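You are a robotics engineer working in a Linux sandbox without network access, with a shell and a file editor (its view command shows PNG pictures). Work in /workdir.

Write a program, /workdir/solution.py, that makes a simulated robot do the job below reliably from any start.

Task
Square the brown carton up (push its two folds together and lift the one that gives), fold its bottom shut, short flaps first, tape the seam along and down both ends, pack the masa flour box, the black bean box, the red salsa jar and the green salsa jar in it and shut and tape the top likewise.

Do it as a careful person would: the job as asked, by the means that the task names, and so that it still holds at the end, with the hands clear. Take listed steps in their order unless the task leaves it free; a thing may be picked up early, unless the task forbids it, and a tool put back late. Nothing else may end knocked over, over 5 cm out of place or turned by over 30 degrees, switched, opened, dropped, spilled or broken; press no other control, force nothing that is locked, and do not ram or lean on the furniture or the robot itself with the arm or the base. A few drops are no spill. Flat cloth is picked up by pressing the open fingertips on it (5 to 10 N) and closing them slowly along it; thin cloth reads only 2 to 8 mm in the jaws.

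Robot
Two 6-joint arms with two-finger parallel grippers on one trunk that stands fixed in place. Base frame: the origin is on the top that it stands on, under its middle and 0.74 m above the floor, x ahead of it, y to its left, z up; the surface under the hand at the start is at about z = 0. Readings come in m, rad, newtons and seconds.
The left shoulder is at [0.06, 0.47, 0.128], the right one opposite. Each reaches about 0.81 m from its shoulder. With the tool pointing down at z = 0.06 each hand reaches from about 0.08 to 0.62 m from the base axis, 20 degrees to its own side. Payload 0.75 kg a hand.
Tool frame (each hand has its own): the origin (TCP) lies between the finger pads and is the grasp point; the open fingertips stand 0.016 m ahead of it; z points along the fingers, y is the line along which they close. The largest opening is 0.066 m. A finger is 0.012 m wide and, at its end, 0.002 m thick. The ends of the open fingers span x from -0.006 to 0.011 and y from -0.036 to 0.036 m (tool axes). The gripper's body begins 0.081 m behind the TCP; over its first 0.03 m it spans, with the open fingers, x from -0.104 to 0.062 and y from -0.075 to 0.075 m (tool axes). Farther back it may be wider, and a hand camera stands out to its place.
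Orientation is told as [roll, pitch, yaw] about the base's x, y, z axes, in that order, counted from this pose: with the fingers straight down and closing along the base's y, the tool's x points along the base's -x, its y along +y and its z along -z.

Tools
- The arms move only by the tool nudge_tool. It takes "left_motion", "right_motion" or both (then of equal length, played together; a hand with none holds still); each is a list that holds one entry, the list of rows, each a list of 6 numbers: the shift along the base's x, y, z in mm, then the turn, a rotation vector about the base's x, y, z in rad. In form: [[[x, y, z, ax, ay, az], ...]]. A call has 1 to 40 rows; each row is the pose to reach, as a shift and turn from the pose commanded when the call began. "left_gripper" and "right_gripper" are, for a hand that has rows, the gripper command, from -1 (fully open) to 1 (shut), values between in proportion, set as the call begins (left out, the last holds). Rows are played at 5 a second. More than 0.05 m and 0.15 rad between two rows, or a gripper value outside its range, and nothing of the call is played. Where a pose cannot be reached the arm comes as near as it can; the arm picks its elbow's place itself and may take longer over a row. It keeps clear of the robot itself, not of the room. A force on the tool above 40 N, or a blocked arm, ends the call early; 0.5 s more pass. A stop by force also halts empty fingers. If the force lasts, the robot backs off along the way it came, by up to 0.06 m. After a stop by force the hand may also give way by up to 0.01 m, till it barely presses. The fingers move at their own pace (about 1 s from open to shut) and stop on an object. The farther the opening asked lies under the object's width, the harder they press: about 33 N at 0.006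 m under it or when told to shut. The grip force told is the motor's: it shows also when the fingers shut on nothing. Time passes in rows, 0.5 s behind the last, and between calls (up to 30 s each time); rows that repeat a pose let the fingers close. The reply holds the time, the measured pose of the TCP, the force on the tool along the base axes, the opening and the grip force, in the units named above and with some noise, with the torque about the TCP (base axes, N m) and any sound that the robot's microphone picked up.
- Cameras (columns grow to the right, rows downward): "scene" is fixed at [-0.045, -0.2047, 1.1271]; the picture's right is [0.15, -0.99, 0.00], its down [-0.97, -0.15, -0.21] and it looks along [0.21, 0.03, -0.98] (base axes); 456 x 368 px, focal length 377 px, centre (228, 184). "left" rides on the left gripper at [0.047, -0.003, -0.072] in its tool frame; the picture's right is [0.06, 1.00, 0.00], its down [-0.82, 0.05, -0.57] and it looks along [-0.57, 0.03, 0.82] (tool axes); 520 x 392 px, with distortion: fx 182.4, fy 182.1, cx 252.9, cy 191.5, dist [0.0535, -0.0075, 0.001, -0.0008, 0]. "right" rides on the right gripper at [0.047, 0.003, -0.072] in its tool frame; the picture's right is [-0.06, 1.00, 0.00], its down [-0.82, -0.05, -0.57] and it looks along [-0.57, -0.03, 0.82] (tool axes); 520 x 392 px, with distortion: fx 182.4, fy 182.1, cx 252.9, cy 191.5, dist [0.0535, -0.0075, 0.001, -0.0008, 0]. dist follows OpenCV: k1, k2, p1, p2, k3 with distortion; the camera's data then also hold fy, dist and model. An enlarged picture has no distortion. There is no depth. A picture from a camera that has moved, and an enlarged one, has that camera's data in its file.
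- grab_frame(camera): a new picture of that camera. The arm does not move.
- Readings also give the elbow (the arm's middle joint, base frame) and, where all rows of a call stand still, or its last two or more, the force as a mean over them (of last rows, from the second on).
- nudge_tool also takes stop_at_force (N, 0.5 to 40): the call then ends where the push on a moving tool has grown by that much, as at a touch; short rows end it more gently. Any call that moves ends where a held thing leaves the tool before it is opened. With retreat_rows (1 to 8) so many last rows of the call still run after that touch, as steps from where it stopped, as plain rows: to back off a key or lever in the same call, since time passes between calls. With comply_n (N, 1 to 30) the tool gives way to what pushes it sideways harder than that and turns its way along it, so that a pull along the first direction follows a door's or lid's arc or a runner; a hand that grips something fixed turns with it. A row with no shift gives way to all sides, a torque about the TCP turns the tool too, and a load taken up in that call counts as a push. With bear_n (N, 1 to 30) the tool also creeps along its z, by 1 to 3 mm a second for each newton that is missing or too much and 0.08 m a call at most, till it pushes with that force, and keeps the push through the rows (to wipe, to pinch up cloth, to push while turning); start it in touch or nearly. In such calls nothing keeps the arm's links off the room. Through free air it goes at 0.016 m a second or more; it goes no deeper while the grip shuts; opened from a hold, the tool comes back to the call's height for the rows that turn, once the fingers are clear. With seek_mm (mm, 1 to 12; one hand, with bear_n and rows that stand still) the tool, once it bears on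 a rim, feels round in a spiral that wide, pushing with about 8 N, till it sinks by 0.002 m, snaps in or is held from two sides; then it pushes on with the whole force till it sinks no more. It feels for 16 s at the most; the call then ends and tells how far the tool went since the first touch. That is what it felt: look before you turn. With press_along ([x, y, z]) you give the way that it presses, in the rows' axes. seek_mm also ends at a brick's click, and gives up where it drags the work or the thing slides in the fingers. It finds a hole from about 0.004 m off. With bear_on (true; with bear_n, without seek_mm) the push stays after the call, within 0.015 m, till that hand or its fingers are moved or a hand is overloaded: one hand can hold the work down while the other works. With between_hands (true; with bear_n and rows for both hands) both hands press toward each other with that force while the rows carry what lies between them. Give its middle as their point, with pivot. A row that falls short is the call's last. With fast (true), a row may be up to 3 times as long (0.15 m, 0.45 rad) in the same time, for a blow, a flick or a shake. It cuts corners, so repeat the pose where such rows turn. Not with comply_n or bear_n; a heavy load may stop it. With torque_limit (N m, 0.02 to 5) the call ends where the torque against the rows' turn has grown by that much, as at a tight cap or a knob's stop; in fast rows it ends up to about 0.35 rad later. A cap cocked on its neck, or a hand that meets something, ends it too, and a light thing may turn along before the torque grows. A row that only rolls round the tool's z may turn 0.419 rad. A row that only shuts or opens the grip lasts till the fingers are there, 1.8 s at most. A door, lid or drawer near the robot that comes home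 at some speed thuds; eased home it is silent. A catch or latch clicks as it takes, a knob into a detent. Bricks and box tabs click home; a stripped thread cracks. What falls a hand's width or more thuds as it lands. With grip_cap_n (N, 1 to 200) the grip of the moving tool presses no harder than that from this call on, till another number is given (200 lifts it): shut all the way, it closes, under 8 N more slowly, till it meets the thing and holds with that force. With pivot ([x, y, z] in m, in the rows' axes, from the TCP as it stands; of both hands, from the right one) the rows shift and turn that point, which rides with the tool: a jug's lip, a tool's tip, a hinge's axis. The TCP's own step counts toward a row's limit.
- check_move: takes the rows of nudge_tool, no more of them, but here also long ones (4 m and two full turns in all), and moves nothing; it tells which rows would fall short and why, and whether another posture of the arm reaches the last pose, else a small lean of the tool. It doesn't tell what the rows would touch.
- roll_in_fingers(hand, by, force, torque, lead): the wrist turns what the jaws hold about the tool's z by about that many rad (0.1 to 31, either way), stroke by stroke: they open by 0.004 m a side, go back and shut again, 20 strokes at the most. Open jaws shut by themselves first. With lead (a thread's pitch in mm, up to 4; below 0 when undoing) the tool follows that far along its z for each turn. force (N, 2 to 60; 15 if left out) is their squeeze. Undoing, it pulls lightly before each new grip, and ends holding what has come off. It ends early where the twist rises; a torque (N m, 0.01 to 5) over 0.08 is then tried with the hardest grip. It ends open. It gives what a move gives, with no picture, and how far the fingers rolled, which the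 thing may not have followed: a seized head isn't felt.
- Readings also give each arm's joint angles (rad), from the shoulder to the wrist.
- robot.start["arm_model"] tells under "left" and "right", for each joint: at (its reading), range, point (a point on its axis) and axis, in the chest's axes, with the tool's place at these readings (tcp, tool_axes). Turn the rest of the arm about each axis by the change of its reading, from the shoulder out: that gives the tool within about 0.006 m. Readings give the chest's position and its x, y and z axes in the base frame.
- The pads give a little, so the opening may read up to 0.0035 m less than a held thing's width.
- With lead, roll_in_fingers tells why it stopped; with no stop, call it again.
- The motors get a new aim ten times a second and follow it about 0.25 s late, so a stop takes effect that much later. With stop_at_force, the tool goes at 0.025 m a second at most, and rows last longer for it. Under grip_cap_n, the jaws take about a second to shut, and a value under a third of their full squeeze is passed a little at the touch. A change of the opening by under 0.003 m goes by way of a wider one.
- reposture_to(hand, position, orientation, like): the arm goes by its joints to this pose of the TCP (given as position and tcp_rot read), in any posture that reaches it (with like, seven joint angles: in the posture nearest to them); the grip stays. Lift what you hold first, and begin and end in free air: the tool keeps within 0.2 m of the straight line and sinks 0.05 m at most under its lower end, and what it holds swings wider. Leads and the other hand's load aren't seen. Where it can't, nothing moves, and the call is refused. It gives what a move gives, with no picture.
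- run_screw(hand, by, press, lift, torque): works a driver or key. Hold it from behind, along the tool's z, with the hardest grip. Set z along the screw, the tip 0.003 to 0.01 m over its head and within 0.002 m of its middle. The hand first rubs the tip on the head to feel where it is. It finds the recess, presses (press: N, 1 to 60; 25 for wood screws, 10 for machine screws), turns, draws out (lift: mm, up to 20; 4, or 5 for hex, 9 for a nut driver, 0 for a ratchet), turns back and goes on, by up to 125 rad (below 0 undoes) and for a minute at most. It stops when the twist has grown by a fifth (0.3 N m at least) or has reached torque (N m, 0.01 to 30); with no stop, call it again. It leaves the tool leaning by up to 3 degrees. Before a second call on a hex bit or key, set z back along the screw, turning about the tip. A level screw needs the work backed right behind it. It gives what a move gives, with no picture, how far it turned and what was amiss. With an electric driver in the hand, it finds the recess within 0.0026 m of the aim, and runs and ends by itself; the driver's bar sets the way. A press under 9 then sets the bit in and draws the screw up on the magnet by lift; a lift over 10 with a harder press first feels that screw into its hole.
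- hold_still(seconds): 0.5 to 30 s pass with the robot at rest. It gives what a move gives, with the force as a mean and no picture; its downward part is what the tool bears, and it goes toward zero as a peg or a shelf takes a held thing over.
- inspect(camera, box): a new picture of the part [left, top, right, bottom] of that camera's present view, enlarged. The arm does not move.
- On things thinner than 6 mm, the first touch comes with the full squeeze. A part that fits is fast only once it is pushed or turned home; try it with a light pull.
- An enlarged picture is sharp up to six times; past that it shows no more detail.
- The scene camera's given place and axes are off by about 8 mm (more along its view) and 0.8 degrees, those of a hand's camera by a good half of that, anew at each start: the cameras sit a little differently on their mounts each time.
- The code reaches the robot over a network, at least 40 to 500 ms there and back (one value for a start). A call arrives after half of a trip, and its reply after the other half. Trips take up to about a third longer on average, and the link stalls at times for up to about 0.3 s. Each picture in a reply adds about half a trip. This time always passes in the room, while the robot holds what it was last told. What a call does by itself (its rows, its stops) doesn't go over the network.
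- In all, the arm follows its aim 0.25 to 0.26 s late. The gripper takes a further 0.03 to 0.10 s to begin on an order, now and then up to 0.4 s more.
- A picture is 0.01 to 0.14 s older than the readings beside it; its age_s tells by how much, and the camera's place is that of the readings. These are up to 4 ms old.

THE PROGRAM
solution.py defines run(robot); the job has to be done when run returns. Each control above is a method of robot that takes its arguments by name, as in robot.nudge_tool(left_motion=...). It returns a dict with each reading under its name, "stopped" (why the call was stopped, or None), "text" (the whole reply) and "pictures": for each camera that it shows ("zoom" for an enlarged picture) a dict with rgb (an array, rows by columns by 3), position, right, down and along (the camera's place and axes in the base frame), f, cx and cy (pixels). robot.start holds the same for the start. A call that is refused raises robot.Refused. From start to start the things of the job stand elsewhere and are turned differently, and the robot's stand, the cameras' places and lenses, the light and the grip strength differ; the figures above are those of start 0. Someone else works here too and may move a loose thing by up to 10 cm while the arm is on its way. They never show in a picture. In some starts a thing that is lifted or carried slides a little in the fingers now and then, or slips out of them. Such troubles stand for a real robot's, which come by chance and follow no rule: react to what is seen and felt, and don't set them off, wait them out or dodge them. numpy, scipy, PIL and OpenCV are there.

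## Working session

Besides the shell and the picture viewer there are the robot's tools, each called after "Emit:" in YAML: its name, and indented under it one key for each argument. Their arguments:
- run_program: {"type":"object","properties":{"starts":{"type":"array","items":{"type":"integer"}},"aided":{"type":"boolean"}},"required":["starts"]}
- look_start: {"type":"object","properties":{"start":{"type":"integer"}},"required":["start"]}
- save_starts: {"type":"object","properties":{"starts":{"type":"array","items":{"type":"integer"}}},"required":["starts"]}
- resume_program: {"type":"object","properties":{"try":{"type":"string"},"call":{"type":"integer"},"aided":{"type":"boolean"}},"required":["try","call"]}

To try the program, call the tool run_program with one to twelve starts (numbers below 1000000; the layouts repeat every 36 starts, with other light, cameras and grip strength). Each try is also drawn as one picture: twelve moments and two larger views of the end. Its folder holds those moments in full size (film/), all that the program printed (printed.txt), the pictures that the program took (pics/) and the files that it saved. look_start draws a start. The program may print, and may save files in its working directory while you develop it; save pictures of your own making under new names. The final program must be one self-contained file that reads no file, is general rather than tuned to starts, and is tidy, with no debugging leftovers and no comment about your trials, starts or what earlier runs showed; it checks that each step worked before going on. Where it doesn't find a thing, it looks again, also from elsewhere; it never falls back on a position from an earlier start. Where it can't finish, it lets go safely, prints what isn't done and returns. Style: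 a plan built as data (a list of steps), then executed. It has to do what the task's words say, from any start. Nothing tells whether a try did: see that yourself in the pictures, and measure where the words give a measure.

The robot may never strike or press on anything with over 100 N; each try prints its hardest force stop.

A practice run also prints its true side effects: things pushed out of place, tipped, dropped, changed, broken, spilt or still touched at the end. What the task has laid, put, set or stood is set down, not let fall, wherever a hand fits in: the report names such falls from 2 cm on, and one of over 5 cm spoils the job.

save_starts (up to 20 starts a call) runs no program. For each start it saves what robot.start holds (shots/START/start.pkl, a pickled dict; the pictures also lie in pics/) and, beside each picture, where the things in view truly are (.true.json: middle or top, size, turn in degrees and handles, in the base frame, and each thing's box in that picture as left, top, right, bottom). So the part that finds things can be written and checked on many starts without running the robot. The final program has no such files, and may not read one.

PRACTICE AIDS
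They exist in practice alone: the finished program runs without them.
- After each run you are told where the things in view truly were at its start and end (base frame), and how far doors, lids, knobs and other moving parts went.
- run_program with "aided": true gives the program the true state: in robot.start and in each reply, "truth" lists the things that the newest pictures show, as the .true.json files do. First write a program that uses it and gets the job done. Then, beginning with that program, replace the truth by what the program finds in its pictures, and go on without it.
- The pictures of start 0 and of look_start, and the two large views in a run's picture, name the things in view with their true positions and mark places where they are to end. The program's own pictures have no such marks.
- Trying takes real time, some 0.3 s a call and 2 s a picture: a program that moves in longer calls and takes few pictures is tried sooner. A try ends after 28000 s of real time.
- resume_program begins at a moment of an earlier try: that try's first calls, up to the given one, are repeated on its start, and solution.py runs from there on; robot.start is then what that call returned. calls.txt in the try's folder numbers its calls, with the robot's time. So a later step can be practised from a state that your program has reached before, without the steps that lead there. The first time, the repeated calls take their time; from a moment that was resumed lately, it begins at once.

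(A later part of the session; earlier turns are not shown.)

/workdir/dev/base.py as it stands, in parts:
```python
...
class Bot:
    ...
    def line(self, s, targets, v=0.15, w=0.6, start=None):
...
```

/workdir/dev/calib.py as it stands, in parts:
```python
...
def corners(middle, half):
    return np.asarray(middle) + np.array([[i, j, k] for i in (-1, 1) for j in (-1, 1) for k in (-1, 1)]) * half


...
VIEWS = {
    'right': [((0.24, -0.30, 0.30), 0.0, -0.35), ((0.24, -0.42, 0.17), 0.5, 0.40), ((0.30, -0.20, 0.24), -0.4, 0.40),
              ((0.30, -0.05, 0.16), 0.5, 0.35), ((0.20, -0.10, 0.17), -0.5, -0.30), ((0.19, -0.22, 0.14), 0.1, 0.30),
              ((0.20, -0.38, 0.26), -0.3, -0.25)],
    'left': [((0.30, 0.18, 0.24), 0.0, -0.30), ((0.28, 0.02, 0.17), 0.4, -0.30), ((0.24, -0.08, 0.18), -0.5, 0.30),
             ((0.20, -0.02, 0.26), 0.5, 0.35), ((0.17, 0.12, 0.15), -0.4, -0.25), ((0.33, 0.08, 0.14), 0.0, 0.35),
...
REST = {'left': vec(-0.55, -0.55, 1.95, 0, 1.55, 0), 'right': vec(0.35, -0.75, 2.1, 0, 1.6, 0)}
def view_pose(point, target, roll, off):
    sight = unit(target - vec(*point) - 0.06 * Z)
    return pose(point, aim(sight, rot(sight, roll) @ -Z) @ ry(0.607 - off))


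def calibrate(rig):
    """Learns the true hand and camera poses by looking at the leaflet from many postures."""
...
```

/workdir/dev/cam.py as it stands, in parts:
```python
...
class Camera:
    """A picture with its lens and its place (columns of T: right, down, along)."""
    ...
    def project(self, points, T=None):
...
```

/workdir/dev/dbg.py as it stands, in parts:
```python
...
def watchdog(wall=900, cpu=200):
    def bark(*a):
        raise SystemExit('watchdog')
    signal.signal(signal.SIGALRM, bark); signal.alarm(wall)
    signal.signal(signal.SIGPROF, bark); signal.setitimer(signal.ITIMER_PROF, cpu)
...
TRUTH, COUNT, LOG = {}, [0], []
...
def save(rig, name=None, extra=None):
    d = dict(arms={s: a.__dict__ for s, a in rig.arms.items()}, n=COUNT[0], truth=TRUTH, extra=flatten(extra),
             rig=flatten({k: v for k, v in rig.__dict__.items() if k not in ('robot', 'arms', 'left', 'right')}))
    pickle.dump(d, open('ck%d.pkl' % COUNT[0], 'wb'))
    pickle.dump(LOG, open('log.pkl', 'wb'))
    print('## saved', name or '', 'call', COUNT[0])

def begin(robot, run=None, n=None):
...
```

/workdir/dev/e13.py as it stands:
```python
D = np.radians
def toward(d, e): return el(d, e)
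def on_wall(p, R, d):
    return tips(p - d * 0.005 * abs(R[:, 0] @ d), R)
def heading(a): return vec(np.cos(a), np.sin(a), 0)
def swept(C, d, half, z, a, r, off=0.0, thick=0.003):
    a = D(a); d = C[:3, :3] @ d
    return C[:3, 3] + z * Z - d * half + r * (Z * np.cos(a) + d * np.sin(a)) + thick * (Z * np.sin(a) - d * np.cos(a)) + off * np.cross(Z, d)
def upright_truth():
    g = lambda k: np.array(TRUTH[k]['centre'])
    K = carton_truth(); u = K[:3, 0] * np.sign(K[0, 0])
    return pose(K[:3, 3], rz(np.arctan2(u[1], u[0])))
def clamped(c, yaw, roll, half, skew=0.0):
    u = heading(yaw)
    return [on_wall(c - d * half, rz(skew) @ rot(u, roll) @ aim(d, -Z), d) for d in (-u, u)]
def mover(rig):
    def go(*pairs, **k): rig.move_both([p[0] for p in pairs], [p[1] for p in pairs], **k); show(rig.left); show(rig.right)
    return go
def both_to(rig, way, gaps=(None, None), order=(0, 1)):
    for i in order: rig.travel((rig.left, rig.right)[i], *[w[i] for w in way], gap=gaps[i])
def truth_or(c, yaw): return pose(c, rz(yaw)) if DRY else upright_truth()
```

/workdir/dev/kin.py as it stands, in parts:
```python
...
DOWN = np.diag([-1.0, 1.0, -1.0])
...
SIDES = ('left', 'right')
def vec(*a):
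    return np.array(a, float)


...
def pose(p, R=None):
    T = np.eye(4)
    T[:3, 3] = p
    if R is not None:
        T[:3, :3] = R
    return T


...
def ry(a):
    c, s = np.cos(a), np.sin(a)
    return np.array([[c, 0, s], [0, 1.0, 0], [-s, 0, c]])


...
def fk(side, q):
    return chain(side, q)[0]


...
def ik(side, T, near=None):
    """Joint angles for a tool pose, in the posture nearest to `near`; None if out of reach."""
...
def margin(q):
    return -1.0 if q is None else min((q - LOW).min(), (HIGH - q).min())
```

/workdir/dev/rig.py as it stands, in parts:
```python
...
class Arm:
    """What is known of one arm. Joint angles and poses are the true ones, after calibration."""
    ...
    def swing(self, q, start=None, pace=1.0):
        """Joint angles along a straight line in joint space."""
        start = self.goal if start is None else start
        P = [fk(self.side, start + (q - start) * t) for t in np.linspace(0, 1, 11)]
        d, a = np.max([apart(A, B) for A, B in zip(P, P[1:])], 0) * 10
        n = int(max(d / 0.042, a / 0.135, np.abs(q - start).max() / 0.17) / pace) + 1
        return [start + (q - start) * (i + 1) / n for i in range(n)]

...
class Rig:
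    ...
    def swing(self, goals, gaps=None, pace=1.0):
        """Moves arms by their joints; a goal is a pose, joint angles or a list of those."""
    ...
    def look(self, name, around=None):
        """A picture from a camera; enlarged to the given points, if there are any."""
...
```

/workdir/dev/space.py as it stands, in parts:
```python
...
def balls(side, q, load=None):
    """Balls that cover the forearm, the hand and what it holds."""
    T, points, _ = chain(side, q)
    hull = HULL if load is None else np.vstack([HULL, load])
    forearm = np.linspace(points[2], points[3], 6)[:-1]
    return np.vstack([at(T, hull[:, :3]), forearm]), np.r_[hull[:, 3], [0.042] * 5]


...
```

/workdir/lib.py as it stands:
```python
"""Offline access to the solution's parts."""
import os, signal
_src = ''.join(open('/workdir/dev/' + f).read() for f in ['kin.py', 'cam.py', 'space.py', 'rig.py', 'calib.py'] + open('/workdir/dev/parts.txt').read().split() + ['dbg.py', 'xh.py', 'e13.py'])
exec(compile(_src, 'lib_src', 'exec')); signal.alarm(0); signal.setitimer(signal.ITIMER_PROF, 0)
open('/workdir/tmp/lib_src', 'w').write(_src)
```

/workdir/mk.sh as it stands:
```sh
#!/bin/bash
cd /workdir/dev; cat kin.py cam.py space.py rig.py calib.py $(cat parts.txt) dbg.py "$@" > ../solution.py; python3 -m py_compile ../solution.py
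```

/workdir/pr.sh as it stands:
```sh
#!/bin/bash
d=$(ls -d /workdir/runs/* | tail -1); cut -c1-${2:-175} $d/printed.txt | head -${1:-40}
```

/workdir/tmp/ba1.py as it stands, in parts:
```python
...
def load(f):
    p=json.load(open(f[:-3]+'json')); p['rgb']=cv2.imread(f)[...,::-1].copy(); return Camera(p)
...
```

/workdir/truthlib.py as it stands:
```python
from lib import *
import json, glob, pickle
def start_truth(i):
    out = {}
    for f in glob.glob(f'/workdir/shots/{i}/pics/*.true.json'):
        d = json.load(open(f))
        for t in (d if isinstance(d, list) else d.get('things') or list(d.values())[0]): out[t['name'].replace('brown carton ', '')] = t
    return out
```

Emit:
resume_program:
  try: "057_start0"
  call: 342
  aided: true

```text
start 0: the program ran to its end; ended at 820 s after 35 calls; force stops 2, the hardest at 50 N; side effects: none; picture: runs/058_start0/film.png
truly, at the start (base frame, m): masa flour box middle [0.235, 0.176, 0.038], turned 149.0 degrees; brown carton inside top [0.012, -0.191, 0.079], turned -89.0 degrees; black bean box middle [0.312, -0.132, 0.033], turned 86.0 degrees; red salsa jar middle [0.41, 0.084, 0.036], turned 130.0 degrees; green salsa jar middle [0.223, -0.033, 0.036], turned 179.0 degrees; red tape gun middle [0.328, -0.435, 0.029], turned -87.0 degrees; brown carton back top flap middle [0.147, -0.339, 0.011], turned to 0.0 degrees (shut 90.0, open 0.0); brown carton back wall middle [0.058, -0.34, 0.011], turned to 178.0 degrees (shut 90.0, open 0.0); brown carton front top flap middle [0.145, -0.189, 0.002], turned to 0.0 degrees (shut 90.0, open 0.0); brown carton left top flap middle [0.141, -0.159, 0.008], turned to 0.0 degrees (shut 90.0, open 0.0); brown carton back bottom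 flap middle [-0.031, -0.341, 0.011], turned to 0.0 degrees (shut 90.0, open 0.0); carton leaflet middle [0.603, -0.216, 0.133], turned -76.0 degrees; brown carton left wall middle [0.056, -0.16, 0.008], turned to 2.0 degrees (shut 90.0, open 0.0)
truly, at the end (base frame, m): brown carton middle [0.087, 0.25, 0.108], turned -138.0 degrees; masa flour box middle [0.387, 0.669, 0.038], turned 178.0 degrees; black bean box middle [0.423, 0.371, 0.033], turned -179.0 degrees; red salsa jar middle [0.423, 0.58, 0.036], turned -166.0 degrees; green salsa jar middle [0.437, 0.475, 0.036], turned -109.0 degrees; brown carton back top flap middle [0.032, 0.082, 0.109], turned to 0.9 degrees (shut 90.0, open 0.0); brown carton right top flap middle [0.083, 0.132, 0.003], turned to 1.3 degrees (shut 90.0, open 0.0); brown carton front top flap middle [0.147, 0.184, 0.108], turned to -1.0 degrees (shut 90.0, open 0.0); brown carton left top flap middle [0.087, 0.141, 0.199], turned to 25.2 degrees (shut 90.0, open 0.0); brown carton back wall middle [-0.027, 0.148, 0.109], turned to 92.6 degrees (shut 90.0, open 0.0); brown carton right wall middle [0.026, 0.195, 0.002], turned to 87.4 degrees (shut 90.0, open 0.0); brown carton left wall middle [0.033, 0.202, 0.215], turned to 87.4 degrees (shut 90.0, open 0.0); brown carton back bottom flap middle [-0.033, 0.211, 0.107], turned to 89.9 degrees (shut 90.0, open 0.0); brown carton right bottom flap middle [-0.005, 0.231, 0.04], turned to 89.7 degrees (shut 90.0, open 0.0); brown carton left bottom flap middle [0.002, 0.237, 0.177], turned to 89.7 degrees (shut 90.0, open 0.0); brown carton front bottom flap middle [0.025, 0.262, 0.11], turned to 90.0 degrees (shut 90.0, open 0.0)
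truly, parts that move: brown carton back top flap turns from 90 (shut) to 0 (open) degrees: 0 at the start, 0 to 1.2 on the way, 0.9 at the end; brown carton back wall turns from 90 (shut) to 0 (open) degrees: 178 at the start, 90.1 to 178 on the way, 92.6 at the end; brown carton front top flap turns from 90 (shut) to 0 (open) degrees: 0 at the start, -1 to 0.9 on the way, -1 at the end; brown carton left top flap turns from 90 (shut) to 0 (open) degrees: 0 at the start, 0 to 41.2 on the way, 25.2 at the end; brown carton back bottom flap turns from 90 (shut) to 0 (open) degrees: 0 at the start, 0 to 90.3 on the way, 89.9 at the end; brown carton left wall turns from 90 (shut) to 0 (open) degrees: 2 at the start, 2 to 89.9 on the way, 87.4 at the end; brown carton left bottom flap turns from 90 (shut) to 0 (open) degrees: 90 at the start, 89.7 to 90 on the way, 89.7 at the end; brown carton front bottom flap turns from 90 (shut) to 0 (open) degrees: 90.3 at the start, 90 to 90.3 on the way, 90 at the end
ftB=90 leftT=20 leftW=87 rightB=90 rightW=87 [('brown carton', [0.138, 0.191, 0.108], -146.0, 87)]
   ~~ 356 right {'arm': -3}
[357]  backB=90 backW=93 frontB=90 leftB=90 leftT=20 leftW=87 rightB=90 rightW=87 [('brown carton', [0.139, 0.19, 0.108], -146.0, 87)]
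[358]  left p [0.2145 0.0182 0.087 ] err [-3.2  0.2 -3. ] [ 0.2  0.2 -0.2] F [ 1.3 -0.1  3. ] gap 0.0594 0.1
   ~~ 360 right {'arm': 3}
[360]  right p [ 0.2408 -0.0779  0.1698] err [-0.2 -0.7 -0.3] [0.  0.1 0. ] F [-5.  -5.9  0.9] gap 0.0658 0.2
[360]  left p [0.2136 0.0187 0.0848] err [-4.1  0.7 -5.2] [ 0.4  0.3 -0.3] F [0.2 1.1 1.6] gap 0.0594 0.1
[361]  backB=90 backW=93 frontB=90 leftB=90 leftT=20 leftW=87 rightB=90 rightW=87 [('brown carton', [0.139, 0.19, 0.108], -146.0, 87)]
   ~~ 362 right {'arm': -8}
[362]  right p [ 0.2296 -0.0379  0.1042] err [-0.8 -0.5  0.1] [-0.2  0.2  0.2] F [0.3 1.1 4.5] gap 0.0658 0.0
[362]  left p [0.2133 0.0188 0.0843] err [-4.4  0.9 -5.7] [ 0.4  0.3 -0.3] F [0.2 1.5 2.3] gap 0.0594 0.0
[363]  backB=90 backW=93 frontB=90 leftB=90 leftT=20 leftW=87 rightB=90 rightW=87 [('brown carton', [0.139, 0.19, 0.108], -146.0, 87)]
## saved  call 363
   ~~ 364 right {'arm': -7}
   ~~ 365 left {'arm': -4}
[367]  right p [ 0.2284 -0.048   0.0951] err [-0.3 -0.6  0.3] [-0.   0.  -0.1] F [ 2.3  3.3 -4.9] gap 0.0658 0.1
[367]  left p [0.2016 0.074  0.1754] err [0.9 0.3 0.8] [ 0.1 -0.1 -0.2] F [-0.8  6.6 -2.7] gap 0.0594 0.0
[368]  backB=90 backW=93 frontB=90 leftB=90 leftT=25 leftW=87 rightB=90 rightW=87 [('brown carton', [0.087, 0.25, 0.108], -138.0, 87)]
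[369]  right p [ 0.2285 -0.0483  0.0953] err [-0.3 -0.9  0.5] [-0.   0.  -0.1] F [ 1.5  3.7 -3.6] gap 0.0658 0.1
[369]  left p [0.2145 0.0256 0.1117] err [0.7 0.6 0.8] [-0.3 -0.1  0.3] F [ 0.7 -0.4  3.4] gap 0.0594 0.1
[370]  backB=90 backW=93 frontB=90 leftB=90 leftT=25 leftW=87 rightB=90 rightW=87 [('brown carton', [0.087, 0.25, 0.108], -138.0, 87)]
[372]  backB=90 backW=93 frontB=90 leftB=90 leftT=25 leftW=87 rightB=90 rightW=87 [('brown carton', [0.087, 0.25, 0.108], -138.0, 87)]
   ~~ 374 left {'arm': 1}
[374]  left p [ 0.1593 -0.0086  0.0981] err [-0.1 -0.2 -0.3] [-0.2  0.   0.2] F [ 1.2 -0.7  2.6] gap 0.0594 0.0
[375]  backB=90 backW=93 frontB=90 leftB=90 leftT=25 leftW=87 rightB=90 rightW=87 [('brown carton', [0.087, 0.25, 0.108], -138.0, 87)]
   ~~ 376 right {'arm': -8}
[377]  backB=90 backW=93 frontB=90 leftB=90 leftT=25 leftW=87 rightB=90 rightW=87 [('brown carton', [0.087, 0.25, 0.108], -138.0, 87)]
## saved  call 377
```

```bash
cd /workdir; ./pr.sh 60; ./mont.py last zoom 4 400
```

```text
[[ 0.9662 -0.258   0.      0.22  ]
 [ 0.258   0.9662  0.      0.0015]
 [ 0.      0.      1.      0.052 ]
 [ 0.      0.      0.      1.    ]]
   !! 343 ['left hand out of reach, approached as far as the arm can: row 4 (row 4: joint 5 at its end (1 is at the shoulder); short by 0.012 m and 0.035 rad)']
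   ~~ 347 right {'pole': -3}
   ~~ 350 right {'pole': -3}
[350]  left p [0.3109 0.0428 0.1714] err [-3.3 -0.9  4.9] [-0.6 -0.  -0.1] F [ 4.3 -6.7  2.8] gap 0.0598 0.1
[350]  right p [ 0.0721 -0.0734  0.1709] err [0.1 0.3 0.6] [0.1 0.1 0.1] F [0.3 0.7 3. ] gap 0.0658 0.0
[351]  backB=90 backW=93 frontB=90 leftB=90 leftT=19 leftW=87 rightB=90 rightW=87 [('brown carton', [0.141, 0.151, 0.108], -99.0, 87)]
   ~~ 352 right {'pole': 1}
[352]  left p [0.2463 0.0261 0.165 ] err [3.2 1.4 1. ] [-0.3 -0.   0.6] F [  7.1 -10.4   4.5] gap 0.0589 0.1
[352]  right p [ 0.1152 -0.062   0.1486] err [-0.8 -0.1  0.3] [ 0.2  0.2 -0.1] F [-0.7  1.5  3.6] gap 0.0658 0.1
[353]  backB=90 backW=93 frontB=90 leftB=90 leftT=41 leftW=87 rightB=90 rightW=87 [('brown carton', [0.129, 0.152, 0.114], -33.0, 87)]
   ~~ 354 left {'arm': -3}
   ~~ 354 right {'arm': -3}
[354]  left p [0.2153 0.0184 0.0995] err [-2.4  0.5 -2.5] [ 0.2  0.1 -0.2] F [ 0.7 -0.4  3. ] gap 0.0594 0.1
[354]  right p [ 0.1268 -0.0584  0.1047] err [-1.6  0.3  0.3] [ 0.3  0.1 -0.4] F [-1.2  1.   2.8] gap 0.0658 0.1
[355]  backB=90 backW=93 frontB=90 leftB=90 leftT=20 leftW=87 rightB=90 rightW=87 [('brown carton', [0.138, 0.191, 0.108], -146.0, 87)]
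   ~~ 356 right {'arm': -3}
[357]  backB=90 backW=93 frontB=90 leftB=90 leftT=20 leftW=87 rightB=90 rightW=87 [('brown carton', [0.139, 0.19, 0.108], -146.0, 87)]
[358]  left p [0.2145 0.0182 0.087 ] err [-3.2  0.2 -3. ] [ 0.2  0.2 -0.2] F [ 1.3 -0.1  3. ] gap 0.0594 0.1
   ~~ 360 right {'arm': 3}
[360]  right p [ 0.2408 -0.0779  0.1698] err [-0.2 -0.7 -0.3] [0.  0.1 0. ] F [-5.  -5.9  0.9] gap 0.0658 0.2
[360]  left p [0.2136 0.0187 0.0848] err [-4.1  0.7 -5.2] [ 0.4  0.3 -0.3] F [0.2 1.1 1.6] gap 0.0594 0.1
[361]  backB=90 backW=93 frontB=90 leftB=90 leftT=20 leftW=87 rightB=90 rightW=87 [('brown carton', [0.139, 0.19, 0.108], -146.0, 87)]
   ~~ 362 right {'arm': -8}
[362]  right p [ 0.2296 -0.0379  0.1042] err [-0.8 -0.5  0.1] [-0.2  0.2  0.2] F [0.3 1.1 4.5] gap 0.0658 0.0
[362]  left p [0.2133 0.0188 0.0843] err [-4.4  0.9 -5.7] [ 0.4  0.3 -0.3] F [0.2 1.5 2.3] gap 0.0594 0.0
[363]  backB=90 backW=93 frontB=90 leftB=90 leftT=20 leftW=87 rightB=90 rightW=87 [('brown carton', [0.139, 0.19, 0.108], -146.0, 87)]
## saved  call 363
   ~~ 364 right {'arm': -7}
   ~~ 365 left {'arm': -4}
[367]  right p [ 0.2284 -0.048   0.0951] err [-0.3 -0.6  0.3] [-0.   0.  -0.1] F [ 2.3  3.3 -4.9] gap 0.0658 0.1
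[367]  left p [0.2016 0.074  0.1754] err [0.9 0.3 0.8] [ 0.1 -0.1 -0.2] F [-0.8  6.6 -2.7] gap 0.0594 0.0
[368]  backB=90 backW=93 frontB=90 leftB=90 leftT=25 leftW=87 rightB=90 rightW=87 [('brown carton', [0.087, 0.25, 0.108], -138.0, 87)]
[369]  right p [ 0.2285 -0.0483  0.0953] err [-0.3 -0.9  0.5] [-0.   0.  -0.1] F [ 1.5  3.7 -3.6] gap 0.0658 0.1
[369]  left p [0.2145 0.0256 0.1117] err [0.7 0.6 0.8] [-0.3 -0.1  0.3] F [ 0.7 -0.4  3.4] gap 0.0594 0.1
[370]  backB=90 backW=93 frontB=90 leftB=90 leftT=25 leftW=87 rightB=90 rightW=87 [('brown carton', [0.087, 0.25, 0.108], -138.0, 87)]
[372]  backB=90 backW=93 frontB=90 leftB=90 leftT=25 leftW=87 rightB=90 rightW=87 [('brown carton', [0.087, 0.25, 0.108], -138.0, 87)]
   ~~ 374 left {'arm': 1}
[374]  left p [ 0.1593 -0.0086  0.0981] err [-0.1 -0.2 -0.3] [-0.2  0.   0.2] F [ 1.2 -0.7  2.6] gap 0.0594 0.0
[375]  backB=90 backW=93 frontB=90 leftB=90 leftT=25 leftW=87 rightB=90 rightW=87 [('brown carton', [0.087, 0.25, 0.108], -138.0, 87)]
   ~~ 376 right {'arm': -8}
[377]  backB=90 backW=93 frontB=90 leftB=90 leftT=25 leftW=87 rightB=90 rightW=87 [('brown carton', [0.087, 0.25, 0.108], -138.0, 87)]
## saved  call 377
/workdir/runs/058_start0 12
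```

View /workdir/tmp/m.png

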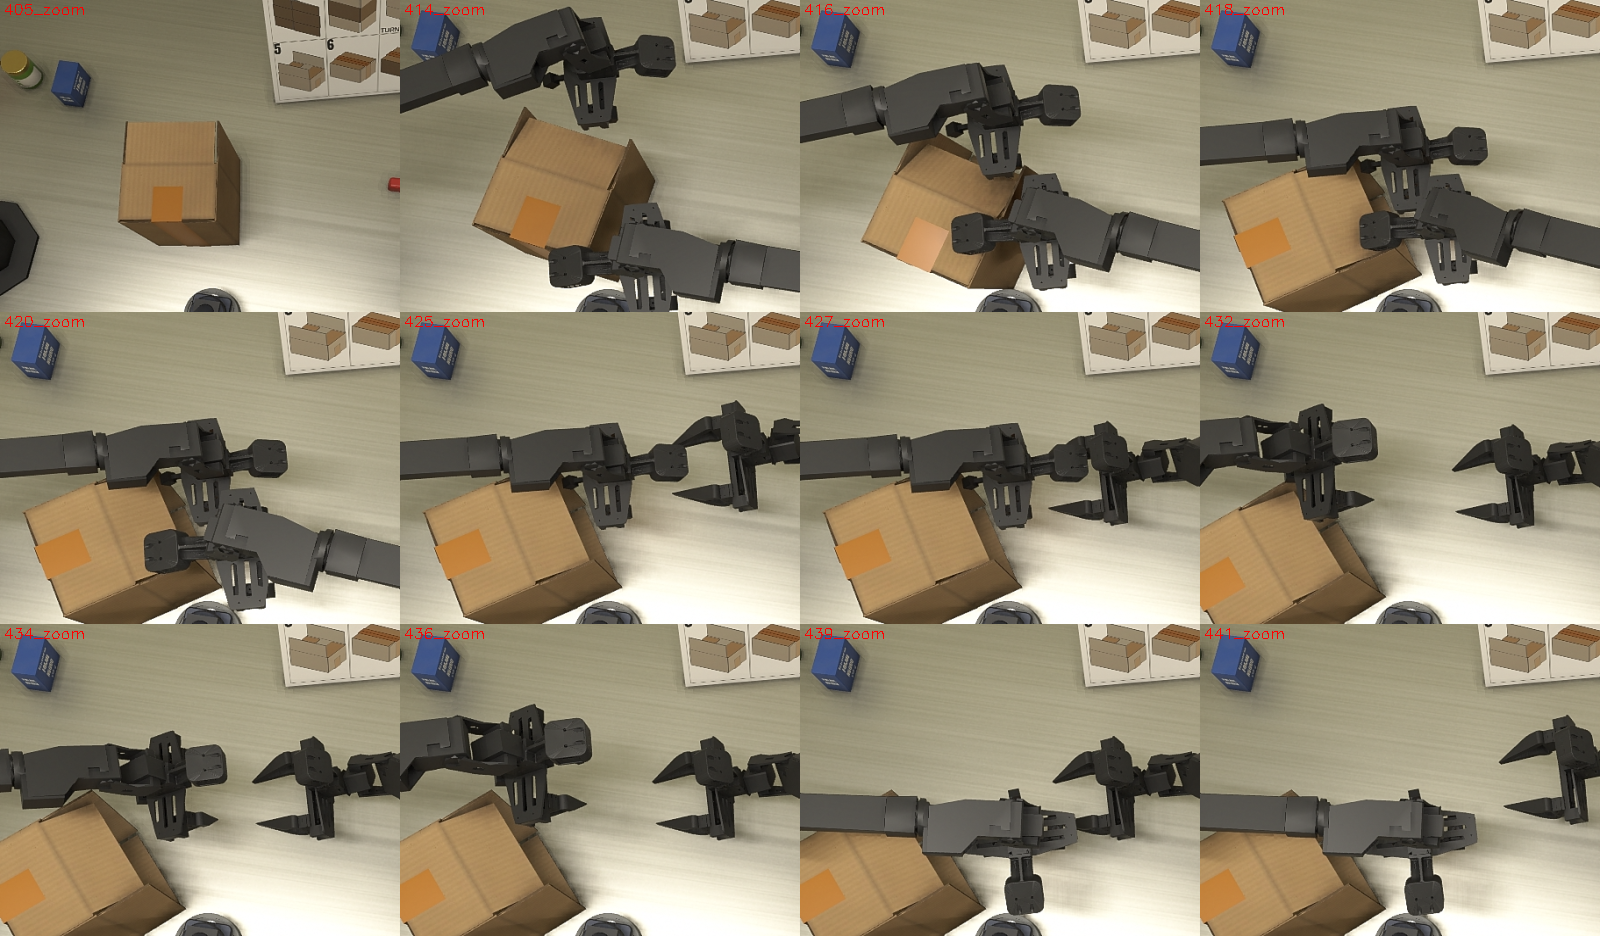

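```bash
cd /workdir; diff <(cut -c1-150 runs/057_start0/calls.txt | head -343) <(cut -c1-150 runs/058_start0/calls.txt | head -343) | head -20; sed -n 255,275p runs/058_start0/calls.txt | cut -c1-160; grep -c . runs/057_start0/calls.txt; grep '!!' runs/057_start0/printed.txt | cut -c1-200
```

```text
261,265c261,265
< 261 567.3 s reposture_to
< 262 570.2 s nudge_tool
< 263 571.5 s nudge_tool
< 264 572.6 s nudge_tool
< 265 574.5 s nudge_tool
---
> 261 567.1 s reposture_to
> 262 570.0 s nudge_tool
> 263 571.2 s nudge_tool
> 264 572.4 s nudge_tool
> 265 574.3 s nudge_tool
269,342c269,343
< 269 587.1 s nudge_tool
< 270 588.5 s nudge_tool
< 271 589.7 s nudge_tool
< 272 590.9 s nudge_tool
< 273 592.0 s nudge_tool
< 274 593.5 s nudge_tool
< 275 594.0 s inspect
255 543.9 s nudge_tool
256 544.3 s inspect
257 550.6 s nudge_tool
258 552.3 s reposture_to
259 557.2 s nudge_tool
260 565.7 s nudge_tool
261 567.1 s reposture_to
262 570.0 s nudge_tool
263 571.2 s nudge_tool
264 572.4 s nudge_tool
265 574.3 s nudge_tool
266 582.1 s nudge_tool
267 582.5 s inspect
268 585.5 s nudge_tool
269 587.0 s nudge_tool
270 588.4 s nudge_tool
271 589.6 s nudge_tool
272 590.8 s nudge_tool
273 591.9 s nudge_tool
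274 593.4 s nudge_tool
275 593.9 s inspect
342
```

View /workdir/runs/058_start0/film.png

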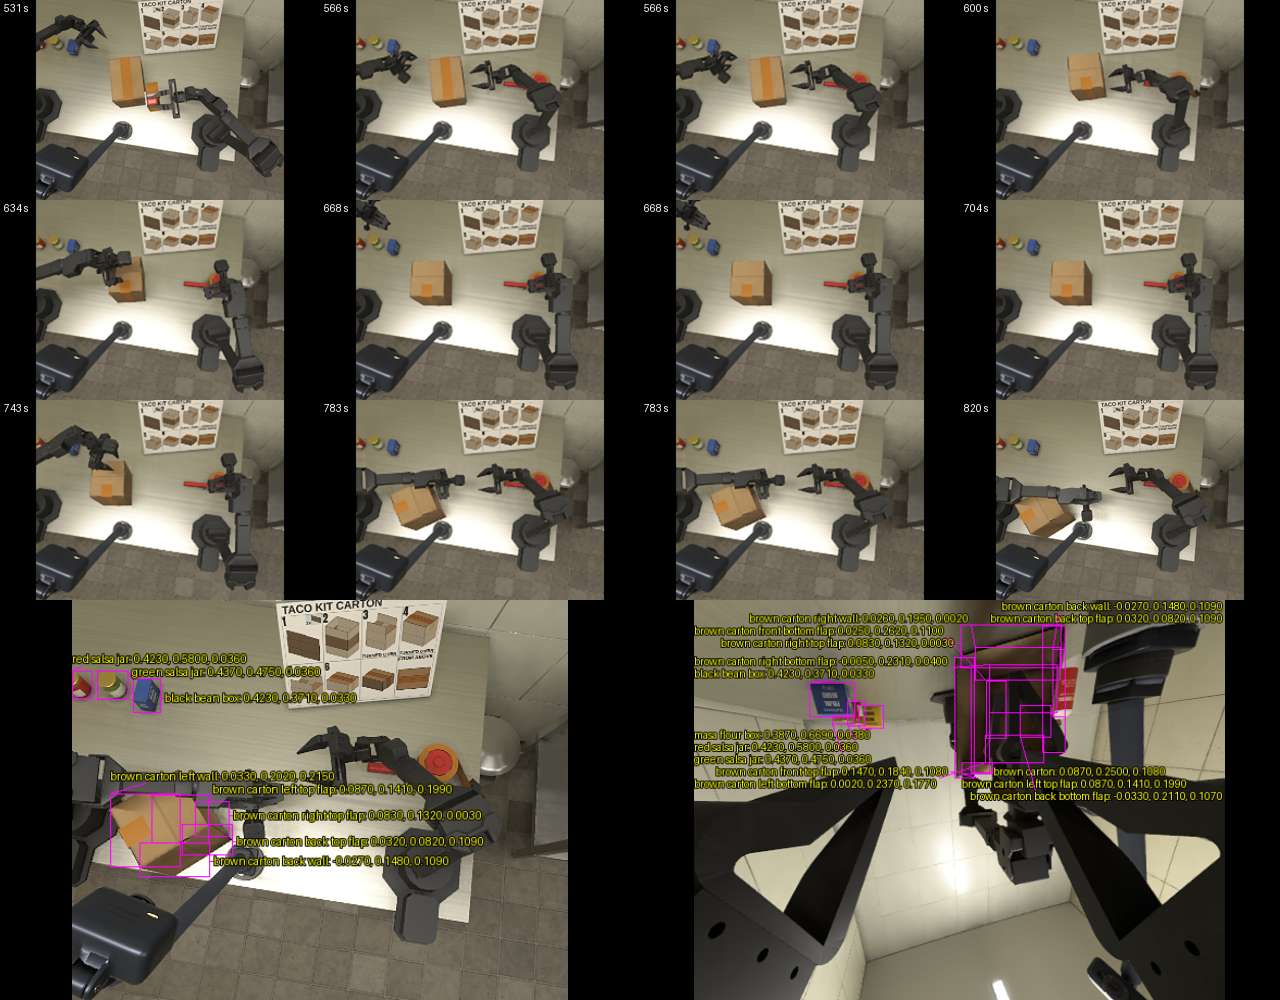

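```bash
cd /workdir
cat > tmp/a.py <<'E'
from truthlib import *
rng=np.random.default_rng(0)
can=np.full((800,1500,3),255,np.uint8)
col=dict(table=(128,128,128),masa=(0,200,255),bean=(255,0,0),lid=(0,160,0),card=(30,70,120),gun=(0,0,255),roll=(255,0,255))
for i in range(18):
    T=start_truth(i); st=pickle.load(open(f'shots/{i}/start.pkl','rb')); cam=Camera(st['pictures']['scene'])
    im=cam.rgb.astype(float)
    def get(P):
        px=cam.project(P).round().astype(int); ok=(px>=0).all(1)&(px<im.shape[1::-1]).all(1); return im[px[ok,1],px[ok,0]]
    tab=get(np.c_[rng.uniform(.1,.45,2000),rng.uniform(-.1,.35,2000),np.zeros(2000)]); ref=np.median(tab[tab.max(1)<250],0)
    def add(k,v):
        v=np.log((v+4)/(ref+4)); v=v[rng.permutation(len(v))[:120]]
        for r,g,b in v:
            cv2.circle(can,(int(250+(r-g)*300),int(560-(g-b)*300)),1,col[k],-1)
            cv2.circle(can,(int(1050+(r-b)*200),int(250-(r+g+b)/3*250)),1,col[k],-1)
    add('table',tab[:300])
    def blob(c,r=7):
        u,v=cam.project(np.array(c)).round().astype(int); return im[max(v-r,0):v+r+1,max(u-r,0):u+r+1].reshape(-1,3)
    for k,n in (('masa','masa flour box'),('bean','black bean box'),('lid','red salsa jar'),('lid','green salsa jar')):
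        t=T[n]; add(k,blob(np.array(t['centre'])+(t['size'][2]/2 if k=='lid' else 0.01)*Z,3 if k=='lid' else 5))
    if 'left wall' in T: add('card',blob(T['left wall']['centre'],10))
    if 'red tape gun' in T: add('gun',blob(np.array(T['red tape gun']['handles'][0])+(0,0,.01),1))
    print(i,ref,end='; ')
for k in np.arange(-1,2.1,.25):
    cv2.line(can,(int(250+k*300),0),(int(250+k*300),800),(200,200,200) if k else (0,0,0)); cv2.line(can,(0,int(560-k*300)),(800,int(560-k*300)),(200,200,200) if k else (0,0,0))
for k in np.arange(-2,2.1,.5):
    cv2.line(can,(int(1050+k*200),0),(int(1050+k*200),800),(200,200,200) if k else (0,0,0)) if k>=-1 else 0; cv2.line(can,(850,int(250-k*250)),(1500,int(250-k*250)),(200,200,200) if k else (0,0,0))
cv2.imwrite('tmp/m.png',can)
E
python3 tmp/a.py
```

```text
0 [170. 162. 135.]; 1 [180. 166. 131.]; 2 [122. 114.  91.]; 3 [166. 167. 141.]; 4 [154. 149. 126.]; 5 [163. 161. 143.]; 6 [153. 149. 123.]; 7 [210. 190. 155.]; 8 [140. 133. 104.]; 9 [174. 162. 131.]; 10 [173. 167. 144.]; 11 [147. 142. 121.]; 12 [151. 160. 148.]; 13 [190. 169. 134.]; 14 [156. 145. 120.]; 15 [187. 179. 158.]; 16 [179. 166. 138.]; 17 [162. 155. 133.]; 
```

View /workdir/tmp/m.png

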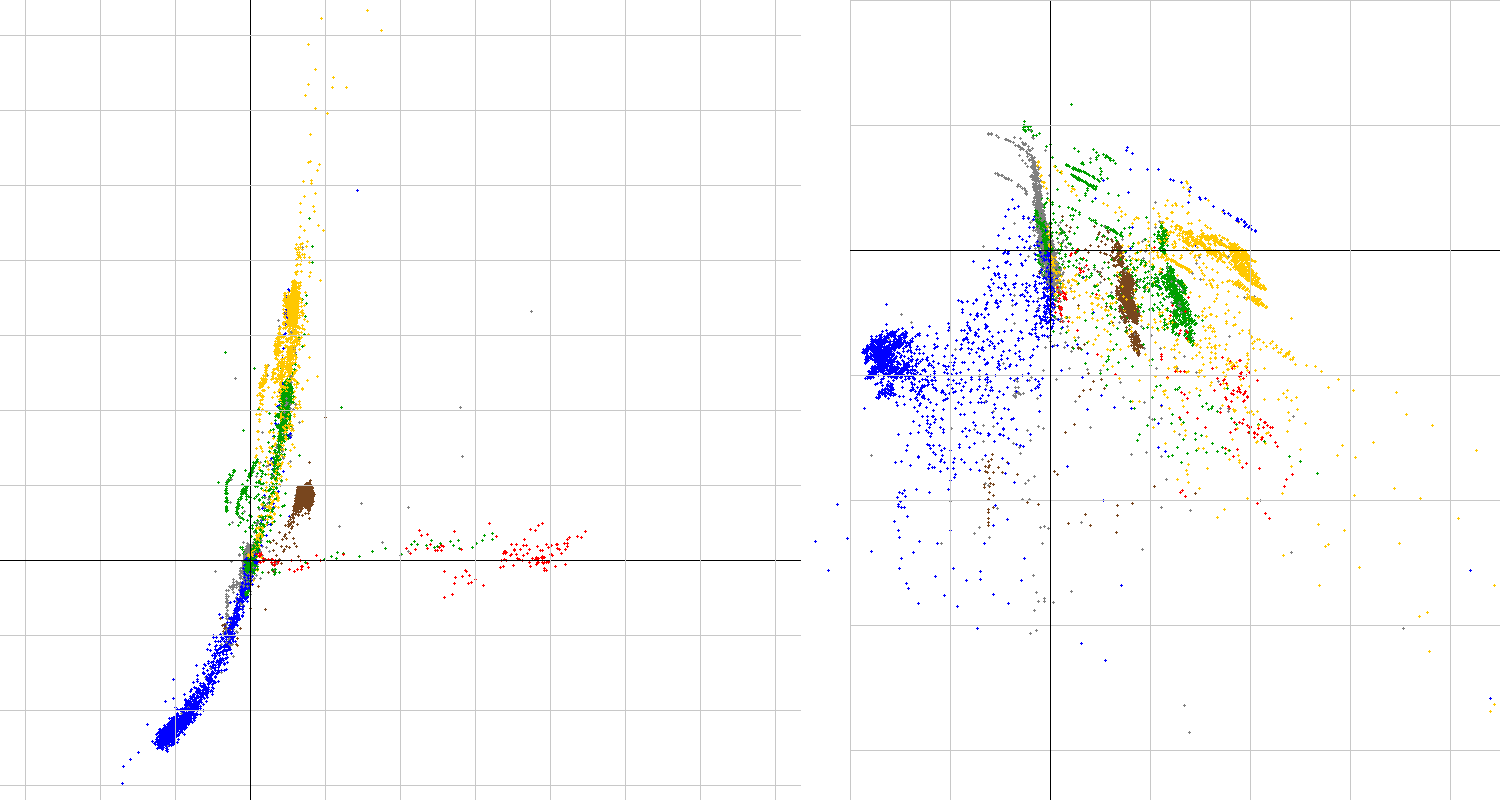

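```bash
cd /workdir; python3 - <<'E'
from truthlib import *
for i in range(18):
    T=start_truth(i); st=pickle.load(open(f'shots/{i}/start.pkl','rb'))
    print(i, T['masa flour box']['foot_top_z'], st['chest position'], np.round(st['chest axes'],3).ravel()[[1,2,5]], st['left_position'], st['right_position'], st['left_finger_gap'], st['pictures']['left']['rgb'].shape, round(st['pictures']['left']['f']), st['pictures']['scene']['rgb'].shape)
print(st.keys())
E
./mont.py 007 right 4 440; cp tmp/m.png tmp/m1.png
```

```text
0 [0.0, 0.075] [0.0001, 0.0001, 0.128] [0. 0. 0.] [0.3962, 0.4698, 0.2933] [0.2776, -0.4153, 0.3002] 0.0658 (392, 520, 3) 182 (368, 456, 3)
1 [0.0, 0.075] [-0.0, 0.0001, 0.128] [0. 0. 0.] [0.3947, 0.4688, 0.2023] [0.3494, -0.418, 0.3275] 0.0659 (392, 520, 3) 182 (368, 456, 3)
2 [0.0, 0.075] [0.0001, 0.0001, 0.1278] [0. 0. 0.] [0.3944, 0.47, 0.2018] [0.284, -0.3081, 0.3384] 0.0659 (392, 520, 3) 182 (368, 456, 3)
3 [0.0, 0.075] [0.0001, 0.0001, 0.128] [0. 0. 0.] [0.3943, 0.472, 0.202] [0.2483, -0.372, 0.3258] 0.066 (392, 520, 3) 182 (368, 456, 3)
4 [0.0, 0.075] [0.0001, -0.0001, 0.1281] [0. 0. 0.] [0.3957, 0.4684, 0.2519] [0.314, -0.3943, 0.2596] 0.066 (392, 520, 3) 182 (368, 456, 3)
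5 [0.0, 0.075] [-0.0, 0.0001, 0.1278] [0. 0. 0.] [0.3958, 0.4685, 0.258] [0.3075, -0.4207, 0.2659] 0.0659 (392, 520, 3) 182 (368, 456, 3)
6 [0.0, 0.075] [0.0001, -0.0, 0.1281] [0. 0. 0.] [0.3941, 0.4691, 0.2019] [0.2905, -0.3013, 0.3511] 0.066 (392, 520, 3) 182 (368, 456, 3)
7 [0.0, 0.075] [0.0001, 0.0001, 0.128] [0. 0. 0.] [0.3944, 0.47, 0.2018] [0.3378, -0.4845, 0.3372] 0.0662 (392, 520, 3) 182 (368, 456, 3)
8 [0.0, 0.075] [0.0, 0.0, 0.1282] [0. 0. 0.] [0.3961, 0.4693, 0.2953] [0.3243, -0.4246, 0.3014] 0.066 (392, 520, 3) 182 (368, 456, 3)
9 [0.0, 0.075] [0.0001, 0.0001, 0.1279] [0. 0. 0.] [0.3943, 0.4694, 0.2021] [0.3694, -0.4694, 0.3204] 0.066 (392, 520, 3) 182 (368, 456, 3)
10 [0.0, 0.075] [-0.0001, -0.0001, 0.1281] [0. 0. 0.] [0.3942, 0.4709, 0.202] [0.2975, -0.4045, 0.3309] 0.066 (392, 520, 3) 182 (368, 456, 3)
11 [0.0, 0.075] [-0.0, 0.0001, 0.128] [0. 0. 0.] [0.3963, 0.4706, 0.2906] [0.392, -0.4562, 0.2973] 0.0659 (392, 520, 3) 182 (368, 456, 3)
12 [0.0, 0.075] [-0.0002, -0.0001, 0.1278] [0. 0. 0.] [0.3954, 0.4717, 0.251] [0.3469, -0.4672, 0.2587] 0.0659 (392, 520, 3) 182 (368, 456, 3)
13 [0.0, 0.075] [-0.0001, 0.0001, 0.1281] [0. 0. 0.] [0.3945, 0.4701, 0.2022] [0.2964, -0.426, 0.3234] 0.066 (392, 520, 3) 182 (368, 456, 3)
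14 [0.0, 0.075] [0.0001, -0.0, 0.1279] [0. 0. 0.] [0.3965, 0.4691, 0.295] [0.2871, -0.3043, 0.3014] 0.0659 (392, 520, 3) 182 (368, 456, 3)
15 [0.0, 0.075] [0.0, -0.0, 0.1279] [0. 0. 0.] [0.3943, 0.4693, 0.202] [0.3022, -0.4167, 0.3311] 0.0659 (392, 520, 3) 182 (368, 456, 3)
16 [0.0, 0.075] [-0.0, 0.0, 0.1278] [0. 0. 0.] [0.3956, 0.4712, 0.2575] [0.2703, -0.4224, 0.2654] 0.0659 (392, 520, 3) 182 (368, 456, 3)
17 [0.0, 0.075] [0.0001, 0.0, 0.1281] [0. 0. 0.] [0.3941, 0.4703, 0.2019] [0.3683, -0.4685, 0.3226] 0.0662 (392, 520, 3) 182 (368, 456, 3)
dict_keys(['stopped', 'text', 'clock', 'left_position', 'left_tcp_rot', 'left_wrist_force', 'left_wrist_torque', 'left_finger_gap', 'left_grasp_force', 'left_joint angles', 'left_elbow', 'right_position', 'right_tcp_rot', 'right_wrist_force', 'right_wrist_torque', 'right_finger_gap', 'right_grasp_force', 'right_joint angles', 'right_elbow', 'chest position', 'chest axes', 'pictures', 'arm_model'])
/workdir/runs/007_start0 8
```

View /workdir/tmp/m1.png

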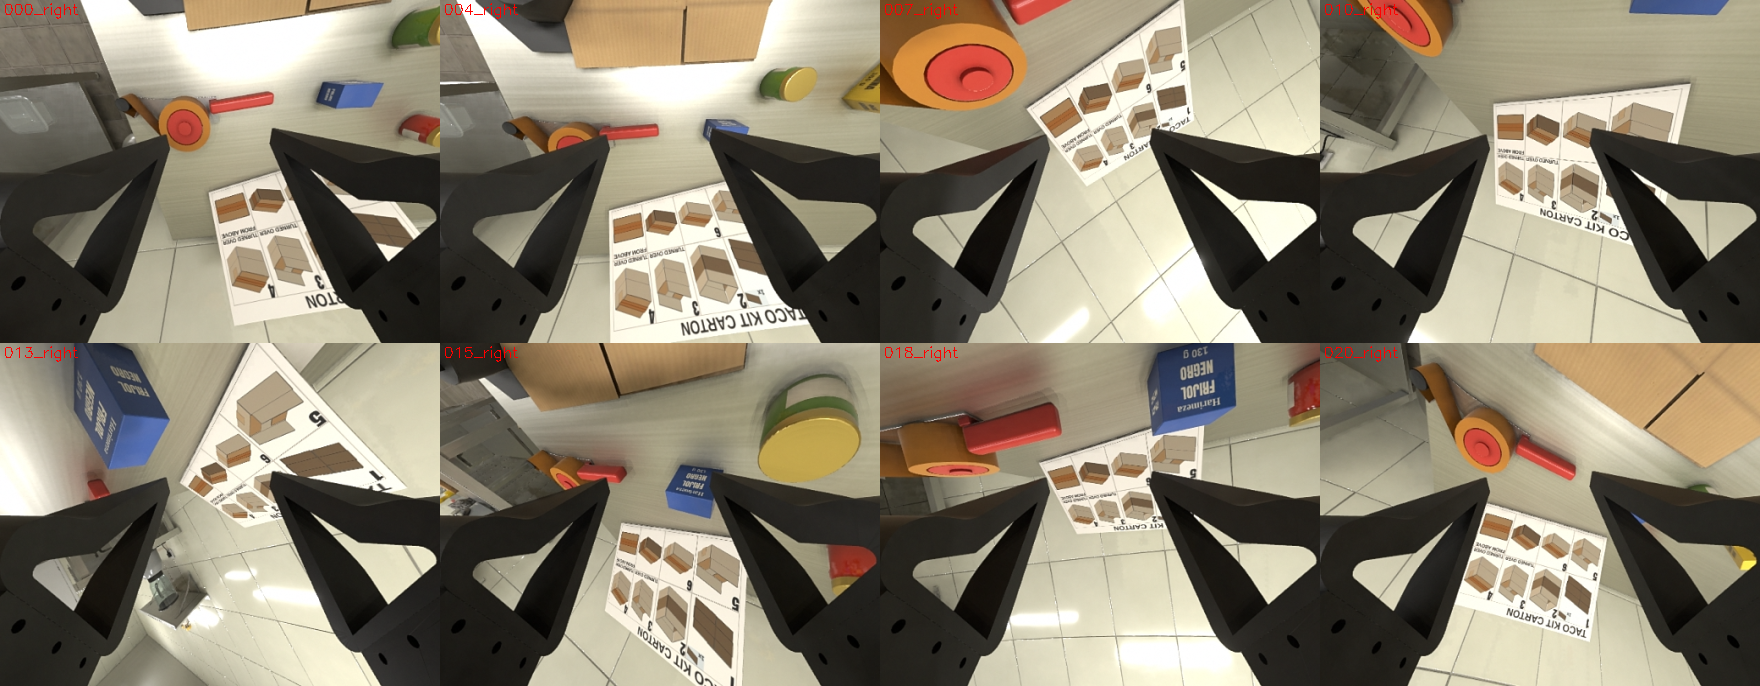

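```bash
cd /workdir; cat > tmp/b.py <<'E'
from truthlib import *
for i in range(18):
    T=start_truth(i); st=pickle.load(open(f'shots/{i}/start.pkl','rb'))
    lf=T['carton leaflet']; c=np.array(lf['centre'])
    out=[]
    for side in SIDES:
        a=Arm(side,st); last=a.q; low=[]
        for j,(p,roll,off) in enumerate(VIEWS[side]):
            q=ik(side,view_pose(p,c if (side=='left' or j>2) else vec(.54,-.28,.13),roll,off))
            if margin(q)<.08: low.append(None); continue
            if j==0: last=REST[side]
            z=min((lambda b:(b[0][:,2]-b[1]).min())(balls(side,last+(q-last)*t)) for t in np.linspace(0,1,12))
            pole=min((lambda b:(np.hypot(b[0][:,0],b[0][:,1])-b[1]-.017).min())(balls(side,last+(q-last)*t)) for t in np.linspace(0,1,12))
            low.append((round(z*1000),round(pole*1000))); last=q
        out.append(low)
    if i%3==0: print(i,*out,sep='\n   ')
for s in SIDES: print(fk(s,REST[s]))
E
python3 tmp/b.py
```

```text
0
   [(221, 248), (139, 117), (139, 33), (149, -6), (119, -6), (110, 126), (110, 212)]
   [(238, 298), (139, 217), (124, 162), (129, 73), (129, 73), (114, 38), (114, 159)]
3
   [(221, 255), (139, 125), (139, 75), (149, 34), (119, 34), (108, 139), (108, 228)]
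   [(238, 298), (139, 217), (124, 162), (129, 90), (129, 90), (116, 38), (116, 116)]
6
   [(221, 258), (139, 133), (139, 86), (148, 42), (119, 42), (110, 140), (110, 238)]
   [(238, 298), (139, 217), (124, 162), (129, 99), (129, 99), (120, 45), (120, 127)]
9
   [(221, 251), (139, 125), (139, 41), (148, 3), (119, 3), (113, 132), (113, 220)]
   [(238, 298), (139, 217), (124, 162), (129, 80), (129, 80), (118, 46), (118, 162)]
12
   [(221, 255), (139, 128), (139, 64), (148, 23), (119, 23), (111, 137), (111, 230)]
   [(238, 298), (139, 217), (124, 162), (129, 91), (129, 91), (119, 45), (119, 152)]
15
   [(221, 258), (139, 133), (139, 88), (148, 43), (119, 43), (110, 141), (110, 237)]
   [(238, 298), (139, 217), (124, 162), (129, 99), (129, 99), (119, 44), (119, 121)]
[[-0.8369  0.5227  0.1623  0.2541]
 [ 0.5131  0.8525 -0.0995  0.351 ]
 [-0.1904  0.     -0.9817  0.2698]
 [ 0.      0.      0.      1.    ]]
[[-0.9222 -0.3429  0.1789  0.2196]
 [-0.3366  0.9394  0.0653 -0.4117]
 [-0.1904  0.     -0.9817  0.2577]
 [ 0.      0.      0.      1.    ]]
```

```bash
cd /workdir/dev; sed -i 's/((0.30, -0.05, 0.16), 0.5, 0.35)/((0.32, -0.09, 0.16), 0.5, 0.35)/' calib.py
cat > e34.py <<'E'
def run(robot):
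    watchdog(600)
    rig, _ = begin(robot)
    T0 = dict(TRUTH)
    t = time.process_time()
    r = calibrate(rig); print('calib', r[1], r[3], time.process_time() - t, np.round(r[0][:6], 4), np.degrees(rig.left.offset).round(1), np.degrees(rig.right.offset).round(1))
    save(rig)
    R = DOWN @ ry(D(10))
    rig.swing({rig.left: pose((0.2, 0.12, 0.28), R), rig.right: pose((0.2, -0.29, 0.28), R)})
    views = [rig.look('left'), rig.look('right')]
    rig.swing({rig.left: REST['left'], rig.right: REST['right']})
    views.append(rig.look('scene', corners((0.2, -0.15, 0.03), vec(0.27, 0.42, 0.03))))
    views.append(rig.look('scene', corners((0.22, -0.03, 0.03), vec(0.22, 0.26, 0.03))))
    pickle.dump(dict(views=[v.__dict__ for v in views], truth=TRUTH, leaflet=rig.leaflet), open('views.pkl', 'wb'))
E
../mk.sh xh.py e13.py e34.py; python3 -c "
import sys; sys.path.insert(0,'/workdir')
from lib import *
print(DOWN@ry(D(10)))"
```

```text
[[-0.9848  0.     -0.1736]
 [ 0.      1.      0.    ]
 [ 0.1736  0.     -0.9848]]
```

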